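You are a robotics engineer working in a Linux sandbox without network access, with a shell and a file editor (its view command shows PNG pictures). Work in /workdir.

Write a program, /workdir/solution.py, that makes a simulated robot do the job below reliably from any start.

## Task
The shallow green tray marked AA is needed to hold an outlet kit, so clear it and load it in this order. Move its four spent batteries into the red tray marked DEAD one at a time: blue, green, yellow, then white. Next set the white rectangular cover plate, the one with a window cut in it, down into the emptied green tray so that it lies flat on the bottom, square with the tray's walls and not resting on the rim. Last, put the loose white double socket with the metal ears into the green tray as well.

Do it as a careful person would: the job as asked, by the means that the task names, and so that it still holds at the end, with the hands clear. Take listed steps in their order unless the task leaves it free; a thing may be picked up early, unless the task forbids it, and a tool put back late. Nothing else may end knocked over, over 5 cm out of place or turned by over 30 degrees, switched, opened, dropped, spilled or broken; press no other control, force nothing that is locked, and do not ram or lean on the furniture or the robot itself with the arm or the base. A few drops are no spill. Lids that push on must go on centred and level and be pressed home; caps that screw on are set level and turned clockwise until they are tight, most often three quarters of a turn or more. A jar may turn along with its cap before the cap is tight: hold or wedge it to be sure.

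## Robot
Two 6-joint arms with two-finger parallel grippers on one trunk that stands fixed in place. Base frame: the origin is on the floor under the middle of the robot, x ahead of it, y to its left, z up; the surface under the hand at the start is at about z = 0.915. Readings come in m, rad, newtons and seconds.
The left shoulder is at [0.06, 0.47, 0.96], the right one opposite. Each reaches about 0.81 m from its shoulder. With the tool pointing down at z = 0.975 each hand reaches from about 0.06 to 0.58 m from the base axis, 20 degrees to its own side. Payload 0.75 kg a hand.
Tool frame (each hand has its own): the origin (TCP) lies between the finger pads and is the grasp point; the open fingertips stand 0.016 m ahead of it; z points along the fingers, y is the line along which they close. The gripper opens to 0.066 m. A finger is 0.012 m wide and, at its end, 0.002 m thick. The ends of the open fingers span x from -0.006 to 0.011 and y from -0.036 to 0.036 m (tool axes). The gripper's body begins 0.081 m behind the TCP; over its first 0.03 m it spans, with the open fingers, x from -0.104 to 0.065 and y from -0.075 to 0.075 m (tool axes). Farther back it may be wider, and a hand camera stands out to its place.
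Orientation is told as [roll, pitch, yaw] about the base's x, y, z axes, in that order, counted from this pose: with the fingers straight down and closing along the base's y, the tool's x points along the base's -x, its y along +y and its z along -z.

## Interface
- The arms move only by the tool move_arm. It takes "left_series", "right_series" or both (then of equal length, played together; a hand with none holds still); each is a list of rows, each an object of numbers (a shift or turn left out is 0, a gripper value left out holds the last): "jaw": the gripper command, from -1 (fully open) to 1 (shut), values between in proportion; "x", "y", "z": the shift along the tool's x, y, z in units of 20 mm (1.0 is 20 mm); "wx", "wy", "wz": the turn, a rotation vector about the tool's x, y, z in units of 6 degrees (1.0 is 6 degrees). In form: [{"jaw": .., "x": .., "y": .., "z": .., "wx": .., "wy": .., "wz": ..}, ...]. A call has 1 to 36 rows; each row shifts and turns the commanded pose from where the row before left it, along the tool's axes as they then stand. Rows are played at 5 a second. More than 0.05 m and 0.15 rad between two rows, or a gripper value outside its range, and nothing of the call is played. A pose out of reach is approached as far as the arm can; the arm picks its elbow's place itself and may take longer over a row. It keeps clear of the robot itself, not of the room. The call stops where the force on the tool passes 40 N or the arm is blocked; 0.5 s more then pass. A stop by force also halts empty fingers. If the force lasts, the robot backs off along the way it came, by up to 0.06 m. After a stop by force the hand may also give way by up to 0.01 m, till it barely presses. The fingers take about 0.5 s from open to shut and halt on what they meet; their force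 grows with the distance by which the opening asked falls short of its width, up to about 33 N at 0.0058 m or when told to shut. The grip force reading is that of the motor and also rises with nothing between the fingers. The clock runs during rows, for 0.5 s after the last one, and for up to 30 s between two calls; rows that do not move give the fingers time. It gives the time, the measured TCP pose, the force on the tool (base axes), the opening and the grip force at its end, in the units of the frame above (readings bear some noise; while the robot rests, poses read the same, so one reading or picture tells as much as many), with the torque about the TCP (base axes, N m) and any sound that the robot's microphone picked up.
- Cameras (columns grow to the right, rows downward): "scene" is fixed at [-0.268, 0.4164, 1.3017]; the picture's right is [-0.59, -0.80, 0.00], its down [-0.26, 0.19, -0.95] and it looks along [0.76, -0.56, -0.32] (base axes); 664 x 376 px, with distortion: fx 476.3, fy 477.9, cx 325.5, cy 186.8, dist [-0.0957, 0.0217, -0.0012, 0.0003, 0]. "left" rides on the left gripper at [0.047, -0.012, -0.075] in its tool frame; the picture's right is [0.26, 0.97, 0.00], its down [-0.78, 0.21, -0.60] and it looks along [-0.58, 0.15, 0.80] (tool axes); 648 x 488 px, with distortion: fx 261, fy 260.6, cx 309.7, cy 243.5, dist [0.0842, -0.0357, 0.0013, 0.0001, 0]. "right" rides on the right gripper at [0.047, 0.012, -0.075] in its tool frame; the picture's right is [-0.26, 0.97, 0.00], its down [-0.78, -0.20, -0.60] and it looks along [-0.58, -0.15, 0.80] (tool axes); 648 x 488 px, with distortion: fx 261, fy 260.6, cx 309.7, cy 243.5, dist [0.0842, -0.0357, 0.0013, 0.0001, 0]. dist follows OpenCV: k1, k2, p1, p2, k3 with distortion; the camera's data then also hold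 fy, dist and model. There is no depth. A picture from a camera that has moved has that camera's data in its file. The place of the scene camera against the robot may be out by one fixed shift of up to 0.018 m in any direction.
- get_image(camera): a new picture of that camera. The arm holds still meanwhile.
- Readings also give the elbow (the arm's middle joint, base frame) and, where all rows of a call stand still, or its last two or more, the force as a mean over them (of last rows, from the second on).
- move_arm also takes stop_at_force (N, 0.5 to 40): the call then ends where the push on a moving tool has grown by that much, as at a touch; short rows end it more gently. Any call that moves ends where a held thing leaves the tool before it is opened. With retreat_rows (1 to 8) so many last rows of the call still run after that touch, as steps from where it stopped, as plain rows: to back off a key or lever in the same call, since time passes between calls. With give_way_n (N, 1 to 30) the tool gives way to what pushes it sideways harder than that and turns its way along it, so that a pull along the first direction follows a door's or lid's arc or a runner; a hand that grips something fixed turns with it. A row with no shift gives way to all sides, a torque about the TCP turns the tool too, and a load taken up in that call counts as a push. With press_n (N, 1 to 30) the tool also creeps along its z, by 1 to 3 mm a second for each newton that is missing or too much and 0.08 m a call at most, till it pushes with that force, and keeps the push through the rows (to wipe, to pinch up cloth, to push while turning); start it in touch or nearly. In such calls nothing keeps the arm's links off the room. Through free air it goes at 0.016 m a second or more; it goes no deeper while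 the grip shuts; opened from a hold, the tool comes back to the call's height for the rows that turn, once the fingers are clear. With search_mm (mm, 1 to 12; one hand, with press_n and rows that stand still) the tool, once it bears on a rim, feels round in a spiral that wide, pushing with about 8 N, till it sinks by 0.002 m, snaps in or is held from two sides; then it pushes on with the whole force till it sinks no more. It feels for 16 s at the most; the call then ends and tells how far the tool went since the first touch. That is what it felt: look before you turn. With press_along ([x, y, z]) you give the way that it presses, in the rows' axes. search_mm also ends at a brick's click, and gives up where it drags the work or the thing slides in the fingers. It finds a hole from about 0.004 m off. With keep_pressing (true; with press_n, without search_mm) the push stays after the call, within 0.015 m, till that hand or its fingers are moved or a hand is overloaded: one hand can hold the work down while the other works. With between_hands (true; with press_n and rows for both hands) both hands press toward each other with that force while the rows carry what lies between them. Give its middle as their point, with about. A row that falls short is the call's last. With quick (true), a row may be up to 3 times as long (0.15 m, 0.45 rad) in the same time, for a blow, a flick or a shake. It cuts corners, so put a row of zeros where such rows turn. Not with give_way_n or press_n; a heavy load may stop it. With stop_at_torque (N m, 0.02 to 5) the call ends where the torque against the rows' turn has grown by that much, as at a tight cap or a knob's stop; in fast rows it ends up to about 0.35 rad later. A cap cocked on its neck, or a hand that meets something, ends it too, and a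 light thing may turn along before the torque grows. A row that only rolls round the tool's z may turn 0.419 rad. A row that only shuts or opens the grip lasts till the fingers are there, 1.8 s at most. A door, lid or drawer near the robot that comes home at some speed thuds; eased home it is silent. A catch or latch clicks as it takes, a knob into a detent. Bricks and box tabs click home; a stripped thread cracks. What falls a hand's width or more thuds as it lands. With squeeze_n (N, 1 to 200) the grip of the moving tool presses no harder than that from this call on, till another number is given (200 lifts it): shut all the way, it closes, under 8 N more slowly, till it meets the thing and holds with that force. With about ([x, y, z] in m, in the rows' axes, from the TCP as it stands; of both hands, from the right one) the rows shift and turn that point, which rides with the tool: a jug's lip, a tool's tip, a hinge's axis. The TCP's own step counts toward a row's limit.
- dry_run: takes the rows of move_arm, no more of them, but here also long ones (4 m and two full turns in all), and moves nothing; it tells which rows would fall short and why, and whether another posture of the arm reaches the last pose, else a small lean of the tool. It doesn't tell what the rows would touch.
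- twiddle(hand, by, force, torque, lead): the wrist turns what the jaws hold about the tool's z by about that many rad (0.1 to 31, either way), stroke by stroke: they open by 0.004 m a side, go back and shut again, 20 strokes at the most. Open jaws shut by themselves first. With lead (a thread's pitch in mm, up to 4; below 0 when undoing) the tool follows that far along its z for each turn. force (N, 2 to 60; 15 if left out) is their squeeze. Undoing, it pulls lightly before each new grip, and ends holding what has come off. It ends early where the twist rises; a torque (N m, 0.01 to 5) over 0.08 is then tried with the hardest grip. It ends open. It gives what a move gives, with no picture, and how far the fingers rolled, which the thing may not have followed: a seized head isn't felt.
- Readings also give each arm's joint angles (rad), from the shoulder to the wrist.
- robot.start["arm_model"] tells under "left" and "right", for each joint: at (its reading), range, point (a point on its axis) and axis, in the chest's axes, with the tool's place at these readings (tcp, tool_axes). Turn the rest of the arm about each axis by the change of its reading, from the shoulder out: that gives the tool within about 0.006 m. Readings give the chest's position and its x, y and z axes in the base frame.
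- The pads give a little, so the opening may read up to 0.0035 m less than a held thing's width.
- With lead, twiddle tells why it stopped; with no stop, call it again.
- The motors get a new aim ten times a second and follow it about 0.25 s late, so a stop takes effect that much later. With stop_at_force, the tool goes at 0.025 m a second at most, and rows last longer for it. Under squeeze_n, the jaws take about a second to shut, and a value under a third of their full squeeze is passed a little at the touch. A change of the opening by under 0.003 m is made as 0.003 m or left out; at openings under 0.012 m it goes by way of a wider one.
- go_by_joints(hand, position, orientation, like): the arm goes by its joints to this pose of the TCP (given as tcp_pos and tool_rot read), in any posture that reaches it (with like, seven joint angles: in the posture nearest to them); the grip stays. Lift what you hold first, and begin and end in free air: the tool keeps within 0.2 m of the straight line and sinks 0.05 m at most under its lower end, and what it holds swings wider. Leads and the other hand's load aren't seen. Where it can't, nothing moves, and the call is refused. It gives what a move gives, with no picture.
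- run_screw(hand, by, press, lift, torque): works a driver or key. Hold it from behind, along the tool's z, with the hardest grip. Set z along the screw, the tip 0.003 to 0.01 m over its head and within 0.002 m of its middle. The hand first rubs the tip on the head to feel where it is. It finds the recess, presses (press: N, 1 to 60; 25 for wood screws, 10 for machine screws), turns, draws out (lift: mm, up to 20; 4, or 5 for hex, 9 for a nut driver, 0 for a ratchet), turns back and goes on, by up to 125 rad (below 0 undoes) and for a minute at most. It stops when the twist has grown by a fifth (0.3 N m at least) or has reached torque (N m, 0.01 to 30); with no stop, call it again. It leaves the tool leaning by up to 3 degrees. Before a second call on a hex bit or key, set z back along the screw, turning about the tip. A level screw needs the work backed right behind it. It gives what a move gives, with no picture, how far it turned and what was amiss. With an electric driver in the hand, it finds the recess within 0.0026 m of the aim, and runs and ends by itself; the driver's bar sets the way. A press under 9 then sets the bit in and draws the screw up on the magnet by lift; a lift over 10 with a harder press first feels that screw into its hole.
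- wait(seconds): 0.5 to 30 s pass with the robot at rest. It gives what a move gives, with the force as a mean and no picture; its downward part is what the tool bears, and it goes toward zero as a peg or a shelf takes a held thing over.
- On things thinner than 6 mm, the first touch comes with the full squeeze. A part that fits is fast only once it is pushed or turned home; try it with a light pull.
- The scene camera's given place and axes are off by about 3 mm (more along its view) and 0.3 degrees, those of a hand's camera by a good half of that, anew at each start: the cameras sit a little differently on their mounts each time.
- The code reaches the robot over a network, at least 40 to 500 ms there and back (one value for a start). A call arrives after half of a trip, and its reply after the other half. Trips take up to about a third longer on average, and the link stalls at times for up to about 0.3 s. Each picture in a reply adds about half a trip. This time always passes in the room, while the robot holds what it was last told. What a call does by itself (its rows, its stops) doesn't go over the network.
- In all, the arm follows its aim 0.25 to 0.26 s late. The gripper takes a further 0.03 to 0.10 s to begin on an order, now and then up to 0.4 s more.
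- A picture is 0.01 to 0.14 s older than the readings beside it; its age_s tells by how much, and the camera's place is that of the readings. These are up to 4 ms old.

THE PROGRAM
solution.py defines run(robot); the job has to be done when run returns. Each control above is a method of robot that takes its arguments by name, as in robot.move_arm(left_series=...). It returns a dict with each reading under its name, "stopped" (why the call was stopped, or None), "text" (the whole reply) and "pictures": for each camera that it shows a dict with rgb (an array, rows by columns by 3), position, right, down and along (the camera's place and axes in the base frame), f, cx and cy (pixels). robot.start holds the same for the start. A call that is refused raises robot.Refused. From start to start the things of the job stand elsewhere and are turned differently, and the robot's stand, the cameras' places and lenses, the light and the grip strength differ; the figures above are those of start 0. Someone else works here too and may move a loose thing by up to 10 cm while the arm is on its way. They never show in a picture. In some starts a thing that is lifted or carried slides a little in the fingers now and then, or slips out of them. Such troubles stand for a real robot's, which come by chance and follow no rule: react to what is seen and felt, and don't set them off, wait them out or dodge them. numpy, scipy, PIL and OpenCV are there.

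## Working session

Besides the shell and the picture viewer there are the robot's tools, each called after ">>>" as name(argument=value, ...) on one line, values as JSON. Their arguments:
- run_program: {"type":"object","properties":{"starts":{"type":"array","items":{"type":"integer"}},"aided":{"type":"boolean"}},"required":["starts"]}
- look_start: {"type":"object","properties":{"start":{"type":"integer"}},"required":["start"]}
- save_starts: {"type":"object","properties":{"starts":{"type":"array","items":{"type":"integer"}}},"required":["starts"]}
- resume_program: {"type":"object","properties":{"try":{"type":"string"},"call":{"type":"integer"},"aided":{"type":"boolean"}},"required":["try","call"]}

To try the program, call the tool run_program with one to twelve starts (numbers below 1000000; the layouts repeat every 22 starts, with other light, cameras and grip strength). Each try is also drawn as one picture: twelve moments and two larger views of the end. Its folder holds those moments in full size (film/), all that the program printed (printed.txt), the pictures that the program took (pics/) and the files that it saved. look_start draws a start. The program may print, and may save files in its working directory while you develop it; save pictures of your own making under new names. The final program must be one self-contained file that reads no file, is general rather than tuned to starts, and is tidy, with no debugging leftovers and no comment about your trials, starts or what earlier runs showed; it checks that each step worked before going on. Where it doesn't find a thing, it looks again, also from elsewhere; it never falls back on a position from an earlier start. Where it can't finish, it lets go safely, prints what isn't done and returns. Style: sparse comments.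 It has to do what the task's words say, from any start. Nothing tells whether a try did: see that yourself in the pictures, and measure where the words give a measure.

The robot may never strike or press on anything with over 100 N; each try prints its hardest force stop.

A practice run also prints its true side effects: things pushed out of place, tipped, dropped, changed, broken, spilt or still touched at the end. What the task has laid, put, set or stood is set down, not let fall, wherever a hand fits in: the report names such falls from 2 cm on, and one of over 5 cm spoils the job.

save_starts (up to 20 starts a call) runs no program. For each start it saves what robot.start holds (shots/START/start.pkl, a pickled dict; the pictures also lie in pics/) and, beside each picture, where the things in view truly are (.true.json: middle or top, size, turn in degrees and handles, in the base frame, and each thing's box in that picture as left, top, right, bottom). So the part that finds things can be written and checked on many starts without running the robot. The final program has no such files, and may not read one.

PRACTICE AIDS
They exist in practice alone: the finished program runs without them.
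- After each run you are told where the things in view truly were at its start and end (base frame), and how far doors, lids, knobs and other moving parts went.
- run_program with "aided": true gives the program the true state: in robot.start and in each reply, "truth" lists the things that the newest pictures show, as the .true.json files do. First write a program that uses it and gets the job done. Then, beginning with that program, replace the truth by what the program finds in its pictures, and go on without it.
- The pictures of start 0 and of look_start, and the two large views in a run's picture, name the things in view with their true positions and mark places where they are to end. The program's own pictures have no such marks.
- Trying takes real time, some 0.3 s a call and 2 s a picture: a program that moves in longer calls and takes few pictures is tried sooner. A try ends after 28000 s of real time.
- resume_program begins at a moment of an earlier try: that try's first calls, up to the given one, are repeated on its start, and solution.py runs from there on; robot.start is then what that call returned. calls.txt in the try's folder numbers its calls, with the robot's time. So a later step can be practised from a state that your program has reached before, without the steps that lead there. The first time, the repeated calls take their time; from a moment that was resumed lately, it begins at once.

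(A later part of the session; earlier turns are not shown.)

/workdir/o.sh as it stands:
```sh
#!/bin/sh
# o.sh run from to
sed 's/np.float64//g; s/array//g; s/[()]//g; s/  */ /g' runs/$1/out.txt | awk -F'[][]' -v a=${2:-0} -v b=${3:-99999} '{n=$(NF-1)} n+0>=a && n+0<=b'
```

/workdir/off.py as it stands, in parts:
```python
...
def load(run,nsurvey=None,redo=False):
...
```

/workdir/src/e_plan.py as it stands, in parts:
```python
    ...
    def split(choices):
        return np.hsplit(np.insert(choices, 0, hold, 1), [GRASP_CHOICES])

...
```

>>> run_program(starts=[14,16,17,18,19,20,3,5], aided=true)

```text
start 14: the program ran to its end; ended at 550 s after 241 calls; force stops 0; side effects: none; picture: runs/013_start14/film.png
truly, at the start (base frame, m): AA battery middle [0.448, -0.079, 0.926], turned 93.0 degrees; parts bin middle [0.369, 0.143, 0.935], turned 104.0 degrees; AA battery middle [0.476, -0.077, 0.926], turned 93.0 degrees; AA battery middle [0.504, -0.076, 0.926], turned 93.0 degrees; AA battery middle [0.532, -0.074, 0.926], turned 93.0 degrees; cover plate middle [0.38, -0.181, 0.917], turned 86.0 degrees; aa bin top [0.488, -0.076, 0.919], turned 3.0 degrees; spare outlet middle [0.358, -0.008, 0.928], turned -26.0 degrees; parts bin middle [0.488, -0.076, 0.926], turned 3.0 degrees; outlet tester middle [0.581, -0.167, 0.933], turned -70.0 degrees; wiring box middle [0.59, 0.1, 0.95], turned -5.0 degrees; nine volt battery middle [0.58, -0.29, 0.923], turned -90.0 degrees; battery tester slider middle [0.62, -0.062, 0.942], slid to -0.0 (shut 0.0, open 0.024); voltage pen middle [0.576, 0.257, 0.925], turned -86.0 degrees; battery tester middle [0.63, -0.02, 0.93], turned -90.0 degrees; voltage pen power key middle [0.572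, 0.31, 0.937], slid to -0.0 (shut 0.0, open 0.003)
truly, at the end (base frame, m): AA battery middle [0.399, 0.137, 0.926], turned 87.0 degrees; parts bin middle [0.369, 0.143, 0.935], turned 104.0 degrees; AA battery middle [0.345, 0.154, 0.926], turned 93.0 degrees; AA battery middle [0.373, 0.172, 0.932], turned -163.0 degrees; AA battery middle [0.36, 0.131, 0.926], turned 86.0 degrees; cover plate middle [0.488, -0.077, 0.921], turned 94.0 degrees; aa bin top [0.488, -0.076, 0.919], turned 3.0 degrees; spare outlet middle [0.488, -0.076, 0.937], turned -74.0 degrees; parts bin middle [0.488, -0.076, 0.926], turned 3.0 degrees; voltage pen power key middle [0.572, 0.31, 0.937], slid to -0.0 (shut 0.0, open 0.003); battery pack middle [0.61, 0.5, 0.941], turned -90.0 degrees; splicing stand middle [0.61, -0.44, 0.932], turned -10.0 degrees; nine volt battery middle [0.58, -0.29, 0.923], turned -90.0 degrees; voltage pen middle [0.576, 0.257, 0.925], turned -86.0 degrees; warm white light bulb middle [0.657, -0.586, 0.942], turned -90.0 degrees; smoke alarm test button middle [0.67, -0.33, 0.945], slid to -0.0 (shut 0.0, open 0.003)
truly, parts that move: battery tester slider slides from 0 (shut) to 24 (open) mm: -0 at the start, -0 to -0 on the way, -0 at the end; voltage pen power key slides from 0 (shut) to 3 (open) mm: -0 at the start, -0 to -0 on the way, -0 at the end; label printer print key slides from 0 (shut) to 3 (open) mm: -0 at the start, -0 to -0 on the way, -0 at the end; smoke alarm test button slides from 0 (shut) to 3 (open) mm: -0 at the start, -0 to -0 on the way, -0 at the end; label printer word dial turns from 0 (shut) to 140 (open) degrees: 0 at the start, 0 to 0 on the way, 0 at the end; label printer switch turns from -7 (shut) to 7 (open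) degrees: -7 at the start, -7 to -7 on the way, -7 at the end
STOPPED stopped in row 7 (right hand): the held thing left the tool; the comma [169]
Trying again: the cover plate is not in the fingers. [169]
STOPPED stopped in row 6 (right hand): the held thing left the tool; the comma [183]
Trying again: the cover plate is not in the fingers. [183]
All done. [240]
real 951 s, cpu 117 s

start 16: the program ran to its end; ended at 517 s after 223 calls; force stops 0; side effects: none; picture: runs/013_start16/film.png
truly, at the start (base frame, m): AA battery middle [0.457, 0.085, 0.926], turned 57.0 degrees; parts bin middle [0.435, 0.281, 0.935], turned -112.0 degrees; AA battery middle [0.48, 0.07, 0.926], turned 57.0 degrees; AA battery middle [0.504, 0.055, 0.926], turned 57.0 degrees; AA battery middle [0.528, 0.04, 0.926], turned 57.0 degrees; cover plate middle [0.391, -0.191, 0.917], turned -50.0 degrees; aa bin top [0.491, 0.064, 0.919], turned -33.0 degrees; spare outlet middle [0.286, 0.071, 0.928], turned -5.0 degrees; parts bin middle [0.491, 0.064, 0.926], turned -33.0 degrees; wiring box middle [0.59, 0.2, 0.95], turned -5.0 degrees; outlet tester middle [0.581, -0.067, 0.933], turned -70.0 degrees; nine volt battery middle [0.58, -0.19, 0.923], turned -90.0 degrees; voltage pen middle [0.576, 0.357, 0.925], turned -86.0 degrees; battery tester slider middle [0.62, 0.038, 0.942], slid to -0.0 (shut 0.0, open 0.024); voltage pen power key middle [0.572, 0.41, 0.937], slid to -0.0 (shut 0.0, open 0.003); battery tester middle [0.63, 0.08, 0.93], turned -90.0 degrees
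truly, at the end (base frame, m): parts bin middle [0.436, 0.282, 0.935], turned -112.0 degrees; AA battery middle [0.457, 0.261, 0.926], turned 67.0 degrees; AA battery middle [0.442, 0.279, 0.926], turned 67.0 degrees; AA battery middle [0.428, 0.285, 0.926], turned 68.0 degrees; cover plate middle [0.493, 0.065, 0.921], turned 57.0 degrees; aa bin top [0.491, 0.064, 0.919], turned -32.0 degrees; spare outlet middle [0.492, 0.064, 0.937], turned 46.0 degrees; parts bin middle [0.491, 0.064, 0.926], turned -32.0 degrees; voltage pen power key middle [0.572, 0.41, 0.937], slid to -0.0 (shut 0.0, open 0.003); voltage pen middle [0.576, 0.357, 0.925], turned -86.0 degrees; splicing stand middle [0.61, -0.34, 0.932], turned -10.0 degrees; warm white light bulb middle [0.657, -0.486, 0.942], turned -90.0 degrees; wiring box middle [0.59, 0.2, 0.95], turned -5.0 degrees; parts bin middle [0.66, -0.52, 0.93], turned -90.0 degrees; nine volt battery middle [0.58, -0.19, 0.923], turned -90.0 degrees
truly, parts that move: battery tester slider slides from 0 (shut) to 24 (open) mm: -0 at the start, -0 to -0 on the way, -0 at the end; voltage pen power key slides from 0 (shut) to 3 (open) mm: -0 at the start, -0 to -0 on the way, -0 at the end; smoke alarm test button slides from 0 (shut) to 3 (open) mm: -0 at the start, -0 to -0 on the way, -0 at the end; label printer print key slides from 0 (shut) to 3 (open) mm: -0 at the start, -0 to -0 on the way, -0 at the end; label printer word dial turns from 0 (shut) to 140 (open) degrees: 0 at the start, 0 to 0 on the way, 0 at the end; label printer switch turns from -7 (shut) to 7 (open) degrees: -7 at the start, -7 to -7 on the way, -7 at the end
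All done. [222]
real 859 s, cpu 75 s

start 17: the program ran to its end; ended at 701 s after 292 calls; force stops 0; side effects: none; picture: runs/013_start17/film.png
truly, at the start (base frame, m): AA battery middle [0.479, -0.164, 0.926], turned -179.0 degrees; parts bin middle [0.439, 0.116, 0.935], turned -138.0 degrees; AA battery middle [0.478, -0.136, 0.926], turned -179.0 degrees; AA battery middle [0.477, -0.108, 0.926], turned -179.0 degrees; AA battery middle [0.477, -0.08, 0.926], turned -179.0 degrees; cover plate middle [0.343, -0.217, 0.917], turned 122.0 degrees; aa bin top [0.477, -0.124, 0.919], turned 91.0 degrees; spare outlet middle [0.301, -0.054, 0.928], turned 172.0 degrees; parts bin middle [0.477, -0.124, 0.926], turned 91.0 degrees; battery pack middle [0.61, 0.45, 0.941], turned -90.0 degrees; outlet tester middle [0.581, -0.217, 0.933], turned -70.0 degrees; voltage pen middle [0.576, 0.207, 0.925], turned -86.0 degrees; shade carton middle [0.66, 0.735, 1.065], turned -90.0 degrees; plaid scarf middle [0.663, 0.745, 1.094], its own corners [[0.548, 0.877, 0.918], [0.541, 0.612, 0.92], [0.769, 0.607, 0.918], [0.762, 0.84, 0.918]], 31% lying open; nine volt battery middle [0.58, -0.34, 0.923], turned -90.0 degrees; battery tester slider middle [0.62, -0.112, 0.942], slid to -0.0 (shut 0.0, open 0.024)
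truly, at the end (base frame, m): AA battery middle [0.455, 0.14, 0.926], turned 137.0 degrees; parts bin middle [0.439, 0.115, 0.935], turned -138.0 degrees; AA battery middle [0.412, 0.104, 0.926], turned -51.0 degrees; AA battery middle [0.433, 0.136, 0.934], turned -125.0 degrees; AA battery middle [0.452, 0.092, 0.926], turned -137.0 degrees; cover plate middle [0.475, -0.124, 0.921], turned -178.0 degrees; aa bin top [0.477, -0.124, 0.919], turned 91.0 degrees; spare outlet middle [0.479, -0.124, 0.937], turned 170.0 degrees; parts bin middle [0.477, -0.124, 0.926], turned 91.0 degrees; nine volt battery middle [0.58, -0.34, 0.923], turned -90.0 degrees; battery pack middle [0.61, 0.45, 0.941], turned -90.0 degrees; splicing stand middle [0.61, -0.49, 0.932], turned -10.0 degrees; voltage pen power key middle [0.572, 0.26, 0.937], slid to -0.0 (shut 0.0, open 0.003); outlet tester middle [0.581, -0.217, 0.933], turned -70.0 degrees; voltage pen middle [0.576, 0.207, 0.925], turned -86.0 degrees; smoke alarm test button middle [0.67, -0.38, 0.945], slid to -0.0 (shut 0.0, open 0.003)
truly, parts that move: battery tester slider slides from 0 (shut) to 24 (open) mm: -0 at the start, -0 to -0 on the way, -0 at the end; voltage pen power key slides from 0 (shut) to 3 (open) mm: -0 at the start, -0 to -0 on the way, -0 at the end; label printer print key slides from 0 (shut) to 3 (open) mm: -0 at the start, -0 to -0 on the way, -0 at the end; label printer word dial turns from 0 (shut) to 140 (open) degrees: 0 at the start, 0 to 0 on the way, 0 at the end; label printer switch turns from -7 (shut) to 7 (open) degrees: -7 at the start, -7 to -7 on the way, -7 at the end; smoke alarm test button slides from 0 (shut) to 3 (open) mm: -0 at the start, -0 to -0 on the way,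 -0 at the end
STOPPED stopped in row 13 (right hand): the held thing left the tool; the comm [235]
Trying again: the cover plate is not in the fingers. [235]
All done. [291]
real 1213 s, cpu 135 s

start 18: the program ran to its end; ended at 411 s after 201 calls; force stops 0; side effects: none; picture: runs/013_start18/film.png
truly, at the start (base frame, m): AA battery middle [0.451, 0.048, 0.926], turned 112.0 degrees; parts bin middle [0.425, 0.203, 0.935], turned -80.0 degrees; AA battery middle [0.477, 0.059, 0.926], turned 112.0 degrees; AA battery middle [0.503, 0.069, 0.926], turned 112.0 degrees; AA battery middle [0.529, 0.08, 0.926], turned 112.0 degrees; cover plate middle [0.338, -0.112, 0.917], turned 53.0 degrees; aa bin top [0.488, 0.064, 0.919], turned 22.0 degrees; spare outlet middle [0.339, 0.025, 0.928], turned -69.0 degrees; parts bin middle [0.488, 0.064, 0.926], turned 22.0 degrees; wiring box middle [0.59, 0.2, 0.95], turned -5.0 degrees; outlet tester middle [0.581, -0.067, 0.933], turned -70.0 degrees; nine volt battery middle [0.58, -0.19, 0.923], turned -90.0 degrees; voltage pen middle [0.576, 0.357, 0.925], turned -86.0 degrees; battery tester slider middle [0.62, 0.038, 0.942], slid to -0.0 (shut 0.0, open 0.024); voltage pen power key middle [0.572, 0.41, 0.937], slid to -0.0 (shut 0.0, open 0.003); battery tester middle [0.63, 0.08, 0.93], turned -90.0 degrees
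truly, at the end (base frame, m): AA battery middle [0.401, 0.196, 0.926], turned 104.0 degrees; parts bin middle [0.423, 0.202, 0.935], turned -79.0 degrees; AA battery middle [0.443, 0.223, 0.926], turned 106.0 degrees; AA battery middle [0.433, 0.186, 0.926], turned 97.0 degrees; cover plate middle [0.492, 0.061, 0.921], turned 112.0 degrees; aa bin top [0.489, 0.063, 0.919], turned 22.0 degrees; spare outlet middle [0.489, 0.066, 0.937], turned -80.0 degrees; parts bin middle [0.489, 0.063, 0.926], turned 22.0 degrees; voltage pen middle [0.576, 0.357, 0.925], turned -86.0 degrees; splicing stand middle [0.61, -0.34, 0.932], turned -10.0 degrees; battery pack middle [0.61, 0.6, 0.941], turned -90.0 degrees; warm white light bulb middle [0.657, -0.486, 0.942], turned -90.0 degrees; wiring box middle [0.59, 0.2, 0.95], turned -5.0 degrees; parts bin middle [0.66, -0.52, 0.93], turned -90.0 degrees; nine volt battery middle [0.58, -0.19, 0.923], turned -90.0 degrees
truly, parts that move: battery tester slider slides from 0 (shut) to 24 (open) mm: -0 at the start, -0 to -0 on the way, -0 at the end; voltage pen power key slides from 0 (shut) to 3 (open) mm: -0 at the start, -0 to -0 on the way, -0 at the end; smoke alarm test button slides from 0 (shut) to 3 (open) mm: -0 at the start, -0 to -0 on the way, -0 at the end; label printer print key slides from 0 (shut) to 3 (open) mm: -0 at the start, -0 to -0 on the way, -0 at the end; label printer word dial turns from 0 (shut) to 140 (open) degrees: 0 at the start, 0 to 0 on the way, 0 at the end; label printer switch turns from -7 (shut) to 7 (open) degrees: -7 at the start, -7 to -7 on the way, -7 at the end
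All done. [200]
real 723 s, cpu 56 s

start 19: the program ran to its end; ended at 414 s after 205 calls; force stops 0; side effects: none; picture: runs/013_start19/film.png
truly, at the start (base frame, m): AA battery middle [0.411, 0.051, 0.926], turned -1.0 degrees; parts bin middle [0.262, 0.132, 0.935], turned 3.0 degrees; AA battery middle [0.41, 0.023, 0.926], turned -1.0 degrees; AA battery middle [0.41, -0.005, 0.926], turned -1.0 degrees; AA battery middle [0.41, -0.033, 0.926], turned -1.0 degrees; cover plate middle [0.422, -0.218, 0.917], turned -178.0 degrees; aa bin top [0.411, 0.011, 0.919], turned -91.0 degrees; spare outlet middle [0.28, -0.032, 0.928], turned -93.0 degrees; parts bin middle [0.411, 0.011, 0.926], turned -91.0 degrees; outlet tester middle [0.531, -0.117, 0.933], turned -70.0 degrees; wiring box middle [0.54, 0.15, 0.95], turned -5.0 degrees; nine volt battery middle [0.53, -0.24, 0.923], turned -90.0 degrees; battery tester slider middle [0.57, -0.012, 0.942], slid to -0.0 (shut 0.0, open 0.024); voltage pen middle [0.526, 0.307, 0.925], turned -86.0 degrees; battery tester middle [0.58, 0.03, 0.93], turned -90.0 degrees; voltage pen power key middle [0.522, 0.36, 0.937], slid to -0.0 (shut 0.0, open 0.003)
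truly, at the end (base frame, m): parts bin middle [0.261, 0.132, 0.935], turned 4.0 degrees; AA battery middle [0.242, 0.142, 0.926], turned 4.0 degrees; AA battery middle [0.263, 0.107, 0.926], turned 3.0 degrees; AA battery middle [0.259, 0.125, 0.926], turned 3.0 degrees; cover plate middle [0.409, 0.014, 0.921], turned 179.0 degrees; aa bin top [0.41, 0.011, 0.919], turned -90.0 degrees; spare outlet middle [0.408, 0.013, 0.937], turned -166.0 degrees; parts bin middle [0.41, 0.011, 0.926], turned -90.0 degrees; splicing stand middle [0.56, -0.39, 0.932], turned -10.0 degrees; warm white light bulb middle [0.607, -0.536, 0.942], turned -90.0 degrees; nine volt battery middle [0.53, -0.24, 0.923], turned -90.0 degrees; parts bin middle [0.61, -0.57, 0.93], turned -90.0 degrees; smoke alarm test button middle [0.62, -0.28, 0.945], slid to -0.0 (shut 0.0, open 0.003); daylight bulb middle [0.613, -0.604, 0.942], turned -90.0 degrees; wiring box middle [0.54, 0.15, 0.95], turned -5.0 degrees
truly, parts that move: battery tester slider slides from 0 (shut) to 24 (open) mm: -0 at the start, -0 to -0 on the way, -0 at the end; voltage pen power key slides from 0 (shut) to 3 (open) mm: -0 at the start, -0 to -0 on the way, -0 at the end; smoke alarm test button slides from 0 (shut) to 3 (open) mm: -0 at the start, -0 to -0 on the way, -0 at the end; label printer print key slides from 0 (shut) to 3 (open) mm: -0 at the start, -0 to -0 on the way, -0 at the end; label printer word dial turns from 0 (shut) to 140 (open) degrees: 0 at the start, 0 to 0 on the way, 0 at the end; label printer switch turns from -7 (shut) to 7 (open) degrees: -7 at the start, -7 to -7 on the way, -7 at the end
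All done. [204]
real 752 s, cpu 69 s

start 20: the program ran to its end; ended at 399 s after 207 calls; force stops 0; side effects: none; picture: runs/013_start20/film.png
truly, at the start (base frame, m): AA battery middle [0.479, -0.099, 0.926], turned -73.0 degrees; parts bin middle [0.295, 0.074, 0.935], turned -178.0 degrees; AA battery middle [0.452, -0.108, 0.926], turned -73.0 degrees; AA battery middle [0.426, -0.116, 0.926], turned -73.0 degrees; AA battery middle [0.399, -0.124, 0.926], turned -73.0 degrees; cover plate middle [0.342, -0.255, 0.917], turned -78.0 degrees; aa bin top [0.441, -0.112, 0.919], turned -163.0 degrees; spare outlet middle [0.298, -0.143, 0.928], turned 70.0 degrees; parts bin middle [0.441, -0.112, 0.926], turned -163.0 degrees; battery pack middle [0.56, 0.45, 0.941], turned -90.0 degrees; voltage pen power key middle [0.522, 0.26, 0.937], slid to -0.0 (shut 0.0, open 0.003); outlet tester middle [0.531, -0.217, 0.933], turned -70.0 degrees; shade carton middle [0.61, 0.735, 1.065], turned -90.0 degrees; plaid scarf middle [0.613, 0.744, 1.094], its own corners [[0.498, 0.876, 0.918], [0.491, 0.612, 0.92], [0.719, 0.607, 0.918], [0.713, 0.84, 0.918]], 31% lying open; nine volt battery middle [0.53, -0.34, 0.923], turned -90.0 degrees; voltage pen middle [0.526, 0.207, 0.925], turned -86.0 degrees
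truly, at the end (base frame, m): AA battery middle [0.307, 0.097, 0.926], turned -9.0 degrees; parts bin middle [0.291, 0.07, 0.935], turned -178.0 degrees; AA battery middle [0.283, 0.06, 0.926], turned -85.0 degrees; AA battery middle [0.321, 0.061, 0.926], turned -83.0 degrees; AA battery middle [0.262, 0.077, 0.926], turned -90.0 degrees; cover plate middle [0.439, -0.116, 0.921], turned -72.0 degrees; aa bin top [0.438, -0.113, 0.919], turned -163.0 degrees; spare outlet middle [0.44, -0.113, 0.937], turned 119.0 degrees; parts bin middle [0.438, -0.113, 0.926], turned -163.0 degrees; nine volt battery middle [0.53, -0.34, 0.923], turned -90.0 degrees; splicing stand middle [0.56, -0.49, 0.932], turned -10.0 degrees; voltage pen power key middle [0.522, 0.26, 0.937], slid to -0.0 (shut 0.0, open 0.003); outlet tester middle [0.531, -0.217, 0.933], turned -70.0 degrees; smoke alarm test button middle [0.62, -0.38, 0.945], slid to -0.0 (shut 0.0, open 0.003); voltage pen middle [0.526, 0.207, 0.925], turned -86.0 degrees; warm white light bulb middle [0.607, -0.636, 0.942], turned -90.0 degrees
truly, parts that move: voltage pen power key slides from 0 (shut) to 3 (open) mm: -0 at the start, -0 to -0 on the way, -0 at the end; battery tester slider slides from 0 (shut) to 24 (open) mm: -0 at the start, -0 to -0 on the way, -0 at the end; label printer print key slides from 0 (shut) to 3 (open) mm: -0 at the start, -0 to -0 on the way, -0 at the end; label printer word dial turns from 0 (shut) to 140 (open) degrees: 0 at the start, 0 to 0 on the way, 0 at the end; smoke alarm test button slides from 0 (shut) to 3 (open) mm: -0 at the start, -0 to -0 on the way, -0 at the end; label printer switch turns from -7 (shut) to 7 (open) degrees: -7 at the start, -7 to -7 on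 the way, -7 at the end
All done. [206]
real 740 s, cpu 69 s

start 3: the program ran to its end; ended at 695 s after 305 calls; force stops 0; side effects: none; picture: runs/013_start3/film.png
truly, at the start (base frame, m): AA battery middle [0.512, -0.114, 0.926], turned -92.0 degrees; parts bin middle [0.393, 0.091, 0.935], turned -17.0 degrees; AA battery middle [0.484, -0.113, 0.926], turned -92.0 degrees; AA battery middle [0.456, -0.112, 0.926], turned -92.0 degrees; AA battery middle [0.428, -0.111, 0.926], turned -92.0 degrees; cover plate middle [0.341, -0.326, 0.917], turned -102.0 degrees; aa bin top [0.472, -0.113, 0.919], turned 178.0 degrees; spare outlet middle [0.328, -0.142, 0.928], turned 99.0 degrees; parts bin middle [0.472, -0.113, 0.926], turned 178.0 degrees; battery pack middle [0.61, 0.45, 0.941], turned -90.0 degrees; outlet tester middle [0.581, -0.217, 0.933], turned -70.0 degrees; voltage pen power key middle [0.572, 0.26, 0.937], slid to -0.0 (shut 0.0, open 0.003); nine volt battery middle [0.58, -0.34, 0.923], turned -90.0 degrees; voltage pen middle [0.576, 0.207, 0.925], turned -86.0 degrees; shade carton middle [0.66, 0.735, 1.065], turned -90.0 degrees; plaid scarf middle [0.663, 0.744, 1.094], its own corners [[0.548, 0.876, 0.918], [0.541, 0.612, 0.92], [0.769, 0.607, 0.918], [0.763, 0.84, 0.918]], 31% lying open
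truly, at the end (base frame, m): AA battery middle [0.436, 0.175, 0.926], turned -103.0 degrees; parts bin middle [0.404, 0.173, 0.935], turned -17.0 degrees; AA battery middle [0.38, 0.155, 0.926], turned -20.0 degrees; AA battery middle [0.397, 0.196, 0.926], turned 165.0 degrees; AA battery middle [0.393, 0.14, 0.936], turned -17.0 degrees; cover plate middle [0.472, -0.115, 0.921], turned -92.0 degrees; aa bin top [0.472, -0.113, 0.919], turned 178.0 degrees; spare outlet middle [0.472, -0.113, 0.937], turned 100.0 degrees; parts bin middle [0.472, -0.113, 0.926], turned 178.0 degrees; nine volt battery middle [0.58, -0.34, 0.923], turned -90.0 degrees; splicing stand middle [0.61, -0.49, 0.932], turned -10.0 degrees; voltage pen power key middle [0.572, 0.26, 0.937], slid to -0.0 (shut 0.0, open 0.003); outlet tester middle [0.581, -0.217, 0.933], turned -70.0 degrees; voltage pen middle [0.576, 0.207, 0.925], turned -86.0 degrees; smoke alarm test button middle [0.67, -0.38, 0.945], slid to -0.0 (shut 0.0, open 0.003)
truly, parts that move: voltage pen power key slides from 0 (shut) to 3 (open) mm: -0 at the start, -0 to -0 on the way, -0 at the end; battery tester slider slides from 0 (shut) to 24 (open) mm: -0 at the start, -0 to -0 on the way, -0 at the end; smoke alarm test button slides from 0 (shut) to 3 (open) mm: -0 at the start, -0 to -0 on the way, -0 at the end; label printer print key slides from 0 (shut) to 3 (open) mm: -0 at the start, -0 to -0 on the way, -0 at the end; label printer word dial turns from 0 (shut) to 140 (open) degrees: 0 at the start, 0 to 0 on the way, 0 at the end
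All done. [304]
real 1234 s, cpu 154 s

start 5: the program ran to its end; ended at 471 s after 229 calls; force stops 0; side effects: none; picture: runs/013_start5/film.png
truly, at the start (base frame, m): AA battery middle [0.463, 0.08, 0.926], turned 175.0 degrees; parts bin middle [0.406, 0.386, 0.935], turned -116.0 degrees; AA battery middle [0.466, 0.108, 0.926], turned 175.0 degrees; AA battery middle [0.468, 0.136, 0.926], turned 175.0 degrees; AA battery middle [0.471, 0.163, 0.926], turned 175.0 degrees; cover plate middle [0.443, -0.15, 0.917], turned -44.0 degrees; aa bin top [0.466, 0.12, 0.919], turned 85.0 degrees; spare outlet middle [0.389, 0.252, 0.928], turned 66.0 degrees; parts bin middle [0.466, 0.12, 0.926], turned 85.0 degrees; nine volt battery middle [0.58, -0.09, 0.923], turned -90.0 degrees; outlet tester middle [0.581, 0.033, 0.933], turned -70.0 degrees; wiring box middle [0.59, 0.3, 0.95], turned -5.0 degrees; battery tester slider middle [0.62, 0.138, 0.942], slid to -0.0 (shut 0.0, open 0.024); battery tester middle [0.63, 0.18, 0.93], turned -90.0 degrees; splicing stand middle [0.61, -0.24, 0.932], turned -10.0 degrees; smoke alarm test button middle [0.67, -0.13, 0.945], slid to -0.0 (shut 0.0, open 0.003)
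truly, at the end (base frame, m): AA battery middle [0.429, 0.374, 0.926], turned -115.0 degrees; parts bin middle [0.41, 0.383, 0.935], turned -115.0 degrees; AA battery middle [0.388, 0.375, 0.926], turned -113.0 degrees; AA battery middle [0.411, 0.378, 0.926], turned -114.0 degrees; cover plate middle [0.468, 0.122, 0.921], turned -5.0 degrees; aa bin top [0.466, 0.122, 0.919], turned 85.0 degrees; spare outlet middle [0.465, 0.121, 0.937], turned 7.0 degrees; parts bin middle [0.466, 0.122, 0.926], turned 85.0 degrees; voltage pen power key middle [0.572, 0.51, 0.937], slid to -0.0 (shut 0.0, open 0.003); voltage pen middle [0.576, 0.457, 0.925], turned -86.0 degrees; wiring box middle [0.59, 0.3, 0.95], turned -5.0 degrees; warm white light bulb middle [0.657, -0.386, 0.942], turned -90.0 degrees; parts bin middle [0.66, -0.42, 0.93], turned -90.0 degrees; daylight bulb middle [0.663, -0.454, 0.942], turned -90.0 degrees; splicing stand middle [0.61, -0.24, 0.932], turned -10.0 degrees
truly, parts that move: battery tester slider slides from 0 (shut) to 24 (open) mm: -0 at the start, -0 to -0 on the way, -0 at the end; smoke alarm test button slides from 0 (shut) to 3 (open) mm: -0 at the start, -0 to -0 on the way, -0 at the end; voltage pen power key slides from 0 (shut) to 3 (open) mm: -0 at the start, -0 to -0 on the way, -0 at the end; label printer print key slides from 0 (shut) to 3 (open) mm: -0 at the start, -0 to -0 on the way, -0 at the end; label printer word dial turns from 0 (shut) to 140 (open) degrees: 0 at the start, 0 to 0 on the way, 0 at the end; label printer switch turns from -7 (shut) to 7 (open) degrees: -7 at the start, -7 to -7 on the way, -7 at the end
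Trying again: the cover plate has moved. [143]
All done. [228]
real 826 s, cpu 84 s
```

```bash
cd /workdir && ./o.sh 013_start14 155 215; cat > t26.py <<'E'
import pickle,glob,re,sys,numpy as np
for d in sorted(glob.glob('/workdir/runs/'+sys.argv[1]+'_*')):
    try: L=open(d+'/out.txt').read().split('\n')
    except: continue
    log=pickle.load(open(d+'/log.pkl','rb'))
    cur=None
    for l in L+['#pick x']:
        if l.startswith('#pick'):
            if cur and ('plate' in cur[0] or 'socket' in cur[0] or 'SLIP' in ' '.join(cur)): print(d[14:],*cur)
            cur=[re.sub(r' +',' ',re.sub(r'w [\d.]+ [\d.]+','',l[6:]))]
        elif l.startswith('#closed'):
            n=int(l.split('[')[-1][:-1]); o=log[n][2]; h='left' if 'left_series' in log[n][1] else 'right'
            cur.append('| '+re.sub(r' +',' ',l[8:l.rindex('[')])+'F%.0f'%o[h+'_grip_force']); t0=o['time']
        elif 'not in the fingers' in l:
            n=int(l.split('[')[-1][:-1]); o=log[n][2]; cur.append('SLIP dt %.1f z %.3f'%(o['time']-t0,o[h+'_tcp_pos'][2]))
E
python3 t26.py '01[123]' | sed 's/cover //'
```

```text
#find red tray 1.0, 1.0, [0.368 , 0.1432, 0.935 ], 104.0, 0.0 [155]
#find white battery 1.0, 0.96, [0.3593, 0.1312, 0.926 ], 85.9, 0.0 [155]
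#find blue battery 1.0, 0.95, [0.3969, 0.1369, 0.926 ], 88.2, 0.0 [155]
#find green battery 1.0, 0.72, [0.345 , 0.1538, 0.926 ], 92.6, 0.0 [155]
#find yellow battery 1.0, 0.93, [0.3718, 0.1718, 0.926 ], -164.6, 0.0 [155]
#view right [3.9, 3.0] [ 0.389 -0.181 0.982] [155]
#find cover plate 1.0, 1.0, [ 0.3804, -0.1813, 0.9175], -4.2, 0.0 [158]
#pick cover plate right 2.8 w 0.0185 0.0365 lean 11 [[-1. -0.25 -0.24 0.1 1. -0.16]] [158]
#follow cover plate 0.87 1.0 [-1.6 0.5 0. ] [161]
#near [ 0.6 -0.9 -0.1] [165]
#lower 2.0 [-0.7 0.4 -1.5] [-0. 0.1 -0. ] [166]
#closed 0.0175 [-0.7 0.3 -1.7] [168]
#view right [10.3] [ 0.417 -0.162 0.979] [168]
STOPPED stopped in row 7 right hand: the held thing left the tool; the comma [169]
Trying again: the cover plate is not in the fingers. [169]
#view right [4.9, 1.8] [ 0.387 -0.182 0.983] [169]
#find cover plate 1.0, 1.0, [ 0.3795, -0.1798, 0.9175], -3.8, 0.0 [173]
#pick cover plate right 2.8 w 0.0185 0.0365 lean 11 [[-1. -0.37 -0.23 0.12 1. -0.13]] [173]
#follow cover plate 0.86 1.0 [-1.4 0.5 0. ] [176]
#near [-0.4 0.5 0.1] [179]
#lower 2.0 [-0.2 0.6 -2.1] [0.1 0. 0.1] [180]
#closed 0.0175 [-0.5 1.1 -2.2] [182]
#view right [10.3] [ 0.428 -0.153 0.979] [182]
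STOPPED stopped in row 6 right hand: the held thing left the tool; the comma [183]
Trying again: the cover plate is not in the fingers. [183]
#view right [4.9, 1.8] [ 0.39 -0.182 0.983] [183]
#find cover plate 1.0, 1.0, [ 0.3769, -0.175 , 0.9175], -3.3, 0.0 [187]
#pick cover plate right 2.8 w 0.0185 0.0365 lean 11 [[-1. -0.53 -0.24 0.08 1. -0.1 ]] [187]
#follow cover plate 0.86 1.0 [-1.4 0.6 0. ] [190]
#near [-0.3 0.2 -0. ] [192]
#lower 2.0 [-0.5 -0.1 -2.6] [0. 0. 0.1] [193]
#closed 0.0175 [-0.6 0.3 -2.5] [195]
#view right [10.4] [ 0.419 -0.153 0.977] [195]
#held 0.59 1.0 [-0.4 0.2 -0.1] [-0.1 -0.1 -0.3] [198]
#find green tray 0.52, 1.0, [ 0.4881, -0.0757, 0.926 ], 3.5, 0.0 [198]
#place green tray [ 0.4883 -0.078 0.9289] 3.5 lean 17 [198]
#held 0.59 1.0 [-0.2 0.4 0.5] [-0.1 0.4 -0.5] [201]
#follow green tray 0.35 0.93 [-0.4 -0.4 0. ] [201]
#near [-0.6 0.1 1. ] [205]
#lower 1.0 [-0.3 0.7 -0.8] [ 0.1 -0. 0.2] [206]
#view right [4.7, 2.7] [ 0.461 -0.098 0.999] [210]
#find green tray 1.0, 1.0, [ 0.4878, -0.0773, 0.926 ], 3.0, 0.0 [213]
#find cover plate 1.0, 1.0, [ 0.4879, -0.0779, 0.9215], 3.6, 0.0 [213]
#view right [3.3, 1.8] [ 0.391 -0.001 0.991] [213]
#find socket 1.0, 1.0, [ 0.3579, -0.0085, 0.928 ], 63.9, 0.0 [215]
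#find blue battery 0.62, 1.0, [0.3976, 0.1368, 0.926 ], 86.0, 0.0 [215]
#pick socket right 0.7 w 0.034 0.052 lean 14 [[ 1. -1. -0.3 0.06 1. -0.09]] [215]
011_start1 plate right 2.3 lean 7 [[-1. -0.76 -0.14 0.09 1. -0.06]] [130] | 0.0175 [ 2.5 -2.4 -2. ] F22
011_start1 socket left 3.1 lean 16 [[-1. 0.51 0.33 0.42 1. 0.1 ]] [159] | 0.0336 [-1.4 0.6 -0.9] F23 SLIP dt 3.4 z 0.992
011_start1 socket left 4.0 lean 20 [[-1. 0.77 -0.44 -0.23 0.95 -0.76]] [172] | 0.0335 [ 1.3 0.3 -2.9] F23
011_start2 plate left 6.6 lean 35 [[-1. 0.39 0.75 -0.23 1. 0.52]] [130] | 0.0174 [-1.1 0. -0.6] F23
011_start2 socket left 2.0 lean 11 [[ 1. 0.24 -0.22 -0.38 0.6 -0.68]] [156] | 0.0339 [-0.2 0.9 -2.4] F22
011_start3 plate right 2.3 lean 2 [[ 1. 0.87 0.04 -0.05 1. 0.02]] [140] | 0.0175 [ 0.3 -2. 0.3] F22
011_start3 socket right 0.3 lean 5 [[-1. -0.6 -0.1 0.03 1. -0.03]] [165] | 0.0331 [-0.3 0.1 -0.8] F22 SLIP dt 4.7 z 1.003
011_start6 plate right 7.4 lean 6 [[-1. -0.25 -0.14 -0. 1. -0.02]] [129] | 0.0175 [-0.6 0.6 -1.3] F23
011_start6 plate left 3.1 lean 15 [[-1. 1. 0.32 -0.03 1. 0.19]] [147] | 0.0175 [-2.5 -2.3 1.6] F24
011_start6 socket left 0.3 lean 8 [[-1. 0.31 0.18 0. 1. 0.05]] [173] | 0.0332 [ 0.3 -0.3 0.9] F25 SLIP dt 2.4 z 0.967
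011_start6 socket left 0.3 lean 8 [[-1. 0.99 0.18 -0. 1. 0.05]] [185] | 0.0332 [0.6 0.4 0.9] F25
011_start7 plate right 2.9 lean 5 [[-1. -0.81 -0.12 0.07 1. -0.06]] [135]
011_start7 plate right 2.8 lean 6 [[-1. -0.2 -0.13 0.13 1. -0.07]] [143] | 0.0174 [ 3. 3. -0.] F22
011_start7 socket left 3.6 lean 21 [[ 1. 0.46 -0.46 -0.22 0.39 -1. ]] [166] | 0.0336 [ 0.2 -0.7 -0.1] F23 SLIP dt 2.8 z 0.983
011_start7 socket left 3.4 lean 19 [[ 1. 0.78 -0.41 -0.21 0.4 -1. ]] [181] | 0.0336 [ 0.1 0.9 -1.4] F22
011_start9 plate right 2.4 lean 6 [[-1. -0.46 -0.13 0.05 1. -0.11]] [140] | 0.0175 [1.6 1.3 1.2] F22
011_start9 socket right 0.4 lean 9 [[-1. -0.53 -0.19 0.04 1. -0.01]] [170] | 0.0331 [-0.3 1.2 -1.9] F23
012_start10 plate right 6.7 lean 1 [[-1. -0.58 0.01 0. 1. 0. ]] [137] | 0.0175 [-0.1 0.6 0.2] F23 SLIP dt 2.7 z 0.981
012_start10 plate right 6.6 lean 0 [[-1. -0.31 -0.01 0. 0.97 -0. ]] [152] | 0.0175 [-0.2 0.7 0.1] F23
012_start10 plate left 3.0 lean 17 [[-1. 0.59 0.37 0.09 0.92 0.18]] [173] | 0.0175 [ 3.5 -0.8 1.2] F23
012_start10 socket left 0.9 lean 16 [[-1. 0.58 0.34 0.01 1. 0.11]] [206] | 0.0331 [ 0.3 -1. -0.5] F23
012_start11 plate right 2.5 lean 2 [[-1. -0.59 -0.04 0.06 1. 0.01]] [145] | 0.0175 [ 1.6 -3.9 -0.3] F25
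012_start11 socket left 16.1 lean 44 [[-1. -0.88 0.95 -0.59 -0.43 1. ]] [175]
012_start11 socket right 15.3 lean 25 [[-1. -0.32 0.53 -0.59 -0.41 1. ]] [186] | 0.0347 [-0.2 -0.3 -2.2] F23
012_start12 plate right 2.3 lean 4 [[-1. -0.9 -0.08 0.04 1. -0.06]] [142]
012_start12 plate right 2.3 lean 3 [[-1. -0.79 -0.07 0.06 1. -0.05]] [152] | 0.0175 [ 0.3 -0.2 1. ] F22 SLIP dt 11.4 z 0.988
012_start12 socket left 40.7 lean 5 [[-1. 0.22 0.1 0.1 1. 0.05]] [169] | 0.0333 [-0.4 -0.3 -2.2] F22
012_start13 plate right 2.3 lean 0 [[-1. -0.5 -0. 0.03 1. 0.03]] [138] | 0.0175 [-1.4 0.5 -0. ] F22 SLIP dt 5.9 z 1.083
012_start13 plate right 2.2 lean 0 [[-1. -0.72 -0. 0.04 1. 0.01]] [150] | 0.0175 [ 0.2 -0.9 -1. ] F22
012_start13 socket right 0.5 lean 2 [[ 1. 0.16 -0.04 -0. 1. -0.02]] [172] | 0.0332 [-0.6 0.3 -1.9] F23
012_start14 plate right 3.0 lean 12 [[-1. -0.53 -0.27 0.08 1. -0.14]] [153] | 0.0176 [4. 3.4 0.3] F23
012_start14 socket right 0.8 lean 15 [[-1. -0.36 -0.32 0.08 1. -0.07]] [204] | 0.0331 [0.6 0.5 0.8] F22
012_start14 socket right 0.8 lean 15 [[ 1. -0.92 -0.33 0.08 1. -0.1 ]] [276] | 0.0334 [ 5.6 0.8 -7.6] F22
012_start14 socket right 0.9 lean 15 [[-1. -0.87 -0.33 0.09 1. -0.12]] [346] | 0.0334 [ 9.7 2.2 -7.5] F22
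012_start15 plate right 2.5 lean 6 [[-1. 0.36 0.12 0.09 0.99 0.05]] [189]
012_start15 plate right 2.6 lean 8 [[ 1. 0.46 0.17 -0.04 1. 0.1 ]] [199] | 0.0176 [-0.2 -1.6 -0.4] F22
012_start15 socket right 2.9 lean 19 [[-1. 0.84 0.38 -0.5 0.48 0.56]] [222] | 0.034 [-0.3 1.9 0.6] F22
012_start21 plate right 2.4 lean 1 [[-1. 0.12 -0.01 0.09 0.96 -0.02]] [145] | 0.0175 [ 1.1 2. -1.4] F23 SLIP dt 3.7 z 1.016
012_start21 plate right 2.4 lean 0 [[-1. 0.05 -0. 0.06 1. 0.01]] [157] | 0.0175 [ 0.6 -0.4 -1.1] F24
012_start21 socket right 0.7 lean 8 [[-1. -1. -0.16 -0.11 1. -0.05]] [182] | 0.0334 [0.2 0.3 1. ] F23
012_start4 plate right 4.2 lean 17 [[ 1. -0.62 0.37 -0.11 0.94 0.17]] [131] | 0.0178 [-4.5 -3.8 1.3] F15
012_start4 socket right 1.6 lean 17 [[ 1. -0.07 -0.38 0.14 1. -0.15]] [158] | 0.0333 [-0.5 -0.7 -2.8] F22
013_start14 plate right 2.8 lean 11 [[-1. -0.25 -0.24 0.1 1. -0.16]] [158] | 0.0175 [-0.7 0.3 -1.7] F23 SLIP dt 2.6 z 0.982
013_start14 plate right 2.8 lean 11 [[-1. -0.37 -0.23 0.12 1. -0.13]] [173] | 0.0175 [-0.5 1.1 -2.2] F22 SLIP dt 2.6 z 0.979
013_start14 plate right 2.8 lean 11 [[-1. -0.53 -0.24 0.08 1. -0.1 ]] [187] | 0.0175 [-0.6 0.3 -2.5] F22
013_start14 socket right 0.7 lean 14 [[ 1. -1. -0.3 0.06 1. -0.09]] [215] | 0.0331 [-0.3 -0.4 0.7] F22
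013_start16 plate right 6.2 lean 0 [[-1. -0.97 -0. 0.02 1. 0.01]] [143] | 0.0175 [ 1.5 -0.7 0.5] F22
013_start16 plate left 2.8 lean 15 [[-1. 0.08 0.33 0.04 0.98 0.18]] [167] | 0.0175 [-1.3 -1.3 2.9] F23
013_start16 socket left 0.9 lean 16 [[-1. 1. 0.34 -0.01 1. 0.09]] [198] | 0.0331 [0.6 0. 0.4] F23
013_start17 plate right 2.3 lean 2 [[ 1. -0.43 -0.04 -0.03 0.78 -0.07]] [225] | 0.0175 [ 1.2 0.7 -0.6] F23 SLIP dt 6.7 z 0.994
013_start17 plate right 2.3 lean 2 [[ 1. -0.37 -0.04 -0.07 1. -0.02]] [240] | 0.0175 [-1.7 -0.5 -0.9] F23
013_start17 socket right 0.3 lean 5 [[-1. -0.31 -0.12 -0.03 1. -0.03]] [265] | 0.0331 [-0.3 0.6 0.6] F22
013_start18 plate left 5.1 lean 25 [[1. 0.87 0.55 0.23 0.98 0.27]] [147] | 0.0174 [-0.5 -0.3 2.7] F22
013_start18 socket left 1.6 lean 11 [[-1. -0.19 -0.23 -0.12 1. -0.08]] [173] | 0.0333 [-0.1 -0.4 -0.7] F23
013_start19 plate right 3.3 lean 14 [[ 1. -0.34 -0.3 -0.19 0.96 -0.43]] [151] | 0.0175 [-0.3 -0.7 -3. ] F23
013_start19 socket left 0.9 lean 14 [[-1. -0.96 -0.3 -0. 1. -0.09]] [177] | 0.0331 [-1.6 1.1 -1.2] F22
013_start20 plate right 2.2 lean 1 [[-1. -0.55 0.01 0.07 0.99 -0.02]] [150] | 0.0176 [ 1.2 -0.3 2.3] F22
013_start20 socket right 0.4 lean 1 [[-1. 0.17 0.01 -0.01 1. -0. ]] [179] | 0.033 [ 1.5 0. -0.4] F22
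013_start3 plate right 2.4 lean 3 [[ 1. 0.37 0.06 -0.09 1. 0.03]] [252] | 0.0175 [1. 1.3 0.6] F23
013_start3 socket right 0.4 lean 6 [[ 1. -0.98 -0.14 0.05 1. -0.04]] [277] | 0.0331 [-0.3 -0. -0.4] F22
013_start5 plate right 6.7 lean 1 [[ 1. -0.38 -0.03 0.03 1. 0.01]] [140]
013_start5 plate right 6.1 lean 1 [[-1. -0.13 -0.01 -0. 1. 0.01]] [149] | 0.0174 [ 0.8 -0.8 1.9] F23
013_start5 plate left 2.7 lean 10 [[-1. 0.04 0.22 -0.05 0.81 0.05]] [172] | 0.0174 [ 0.3 -0.5 0.4] F23
013_start5 socket left 0.2 lean 4 [[-1. 0.11 0.08 -0.04 1. 0.04]] [201] | 0.033 [-0.4 -1.1 -0.4] F22
```

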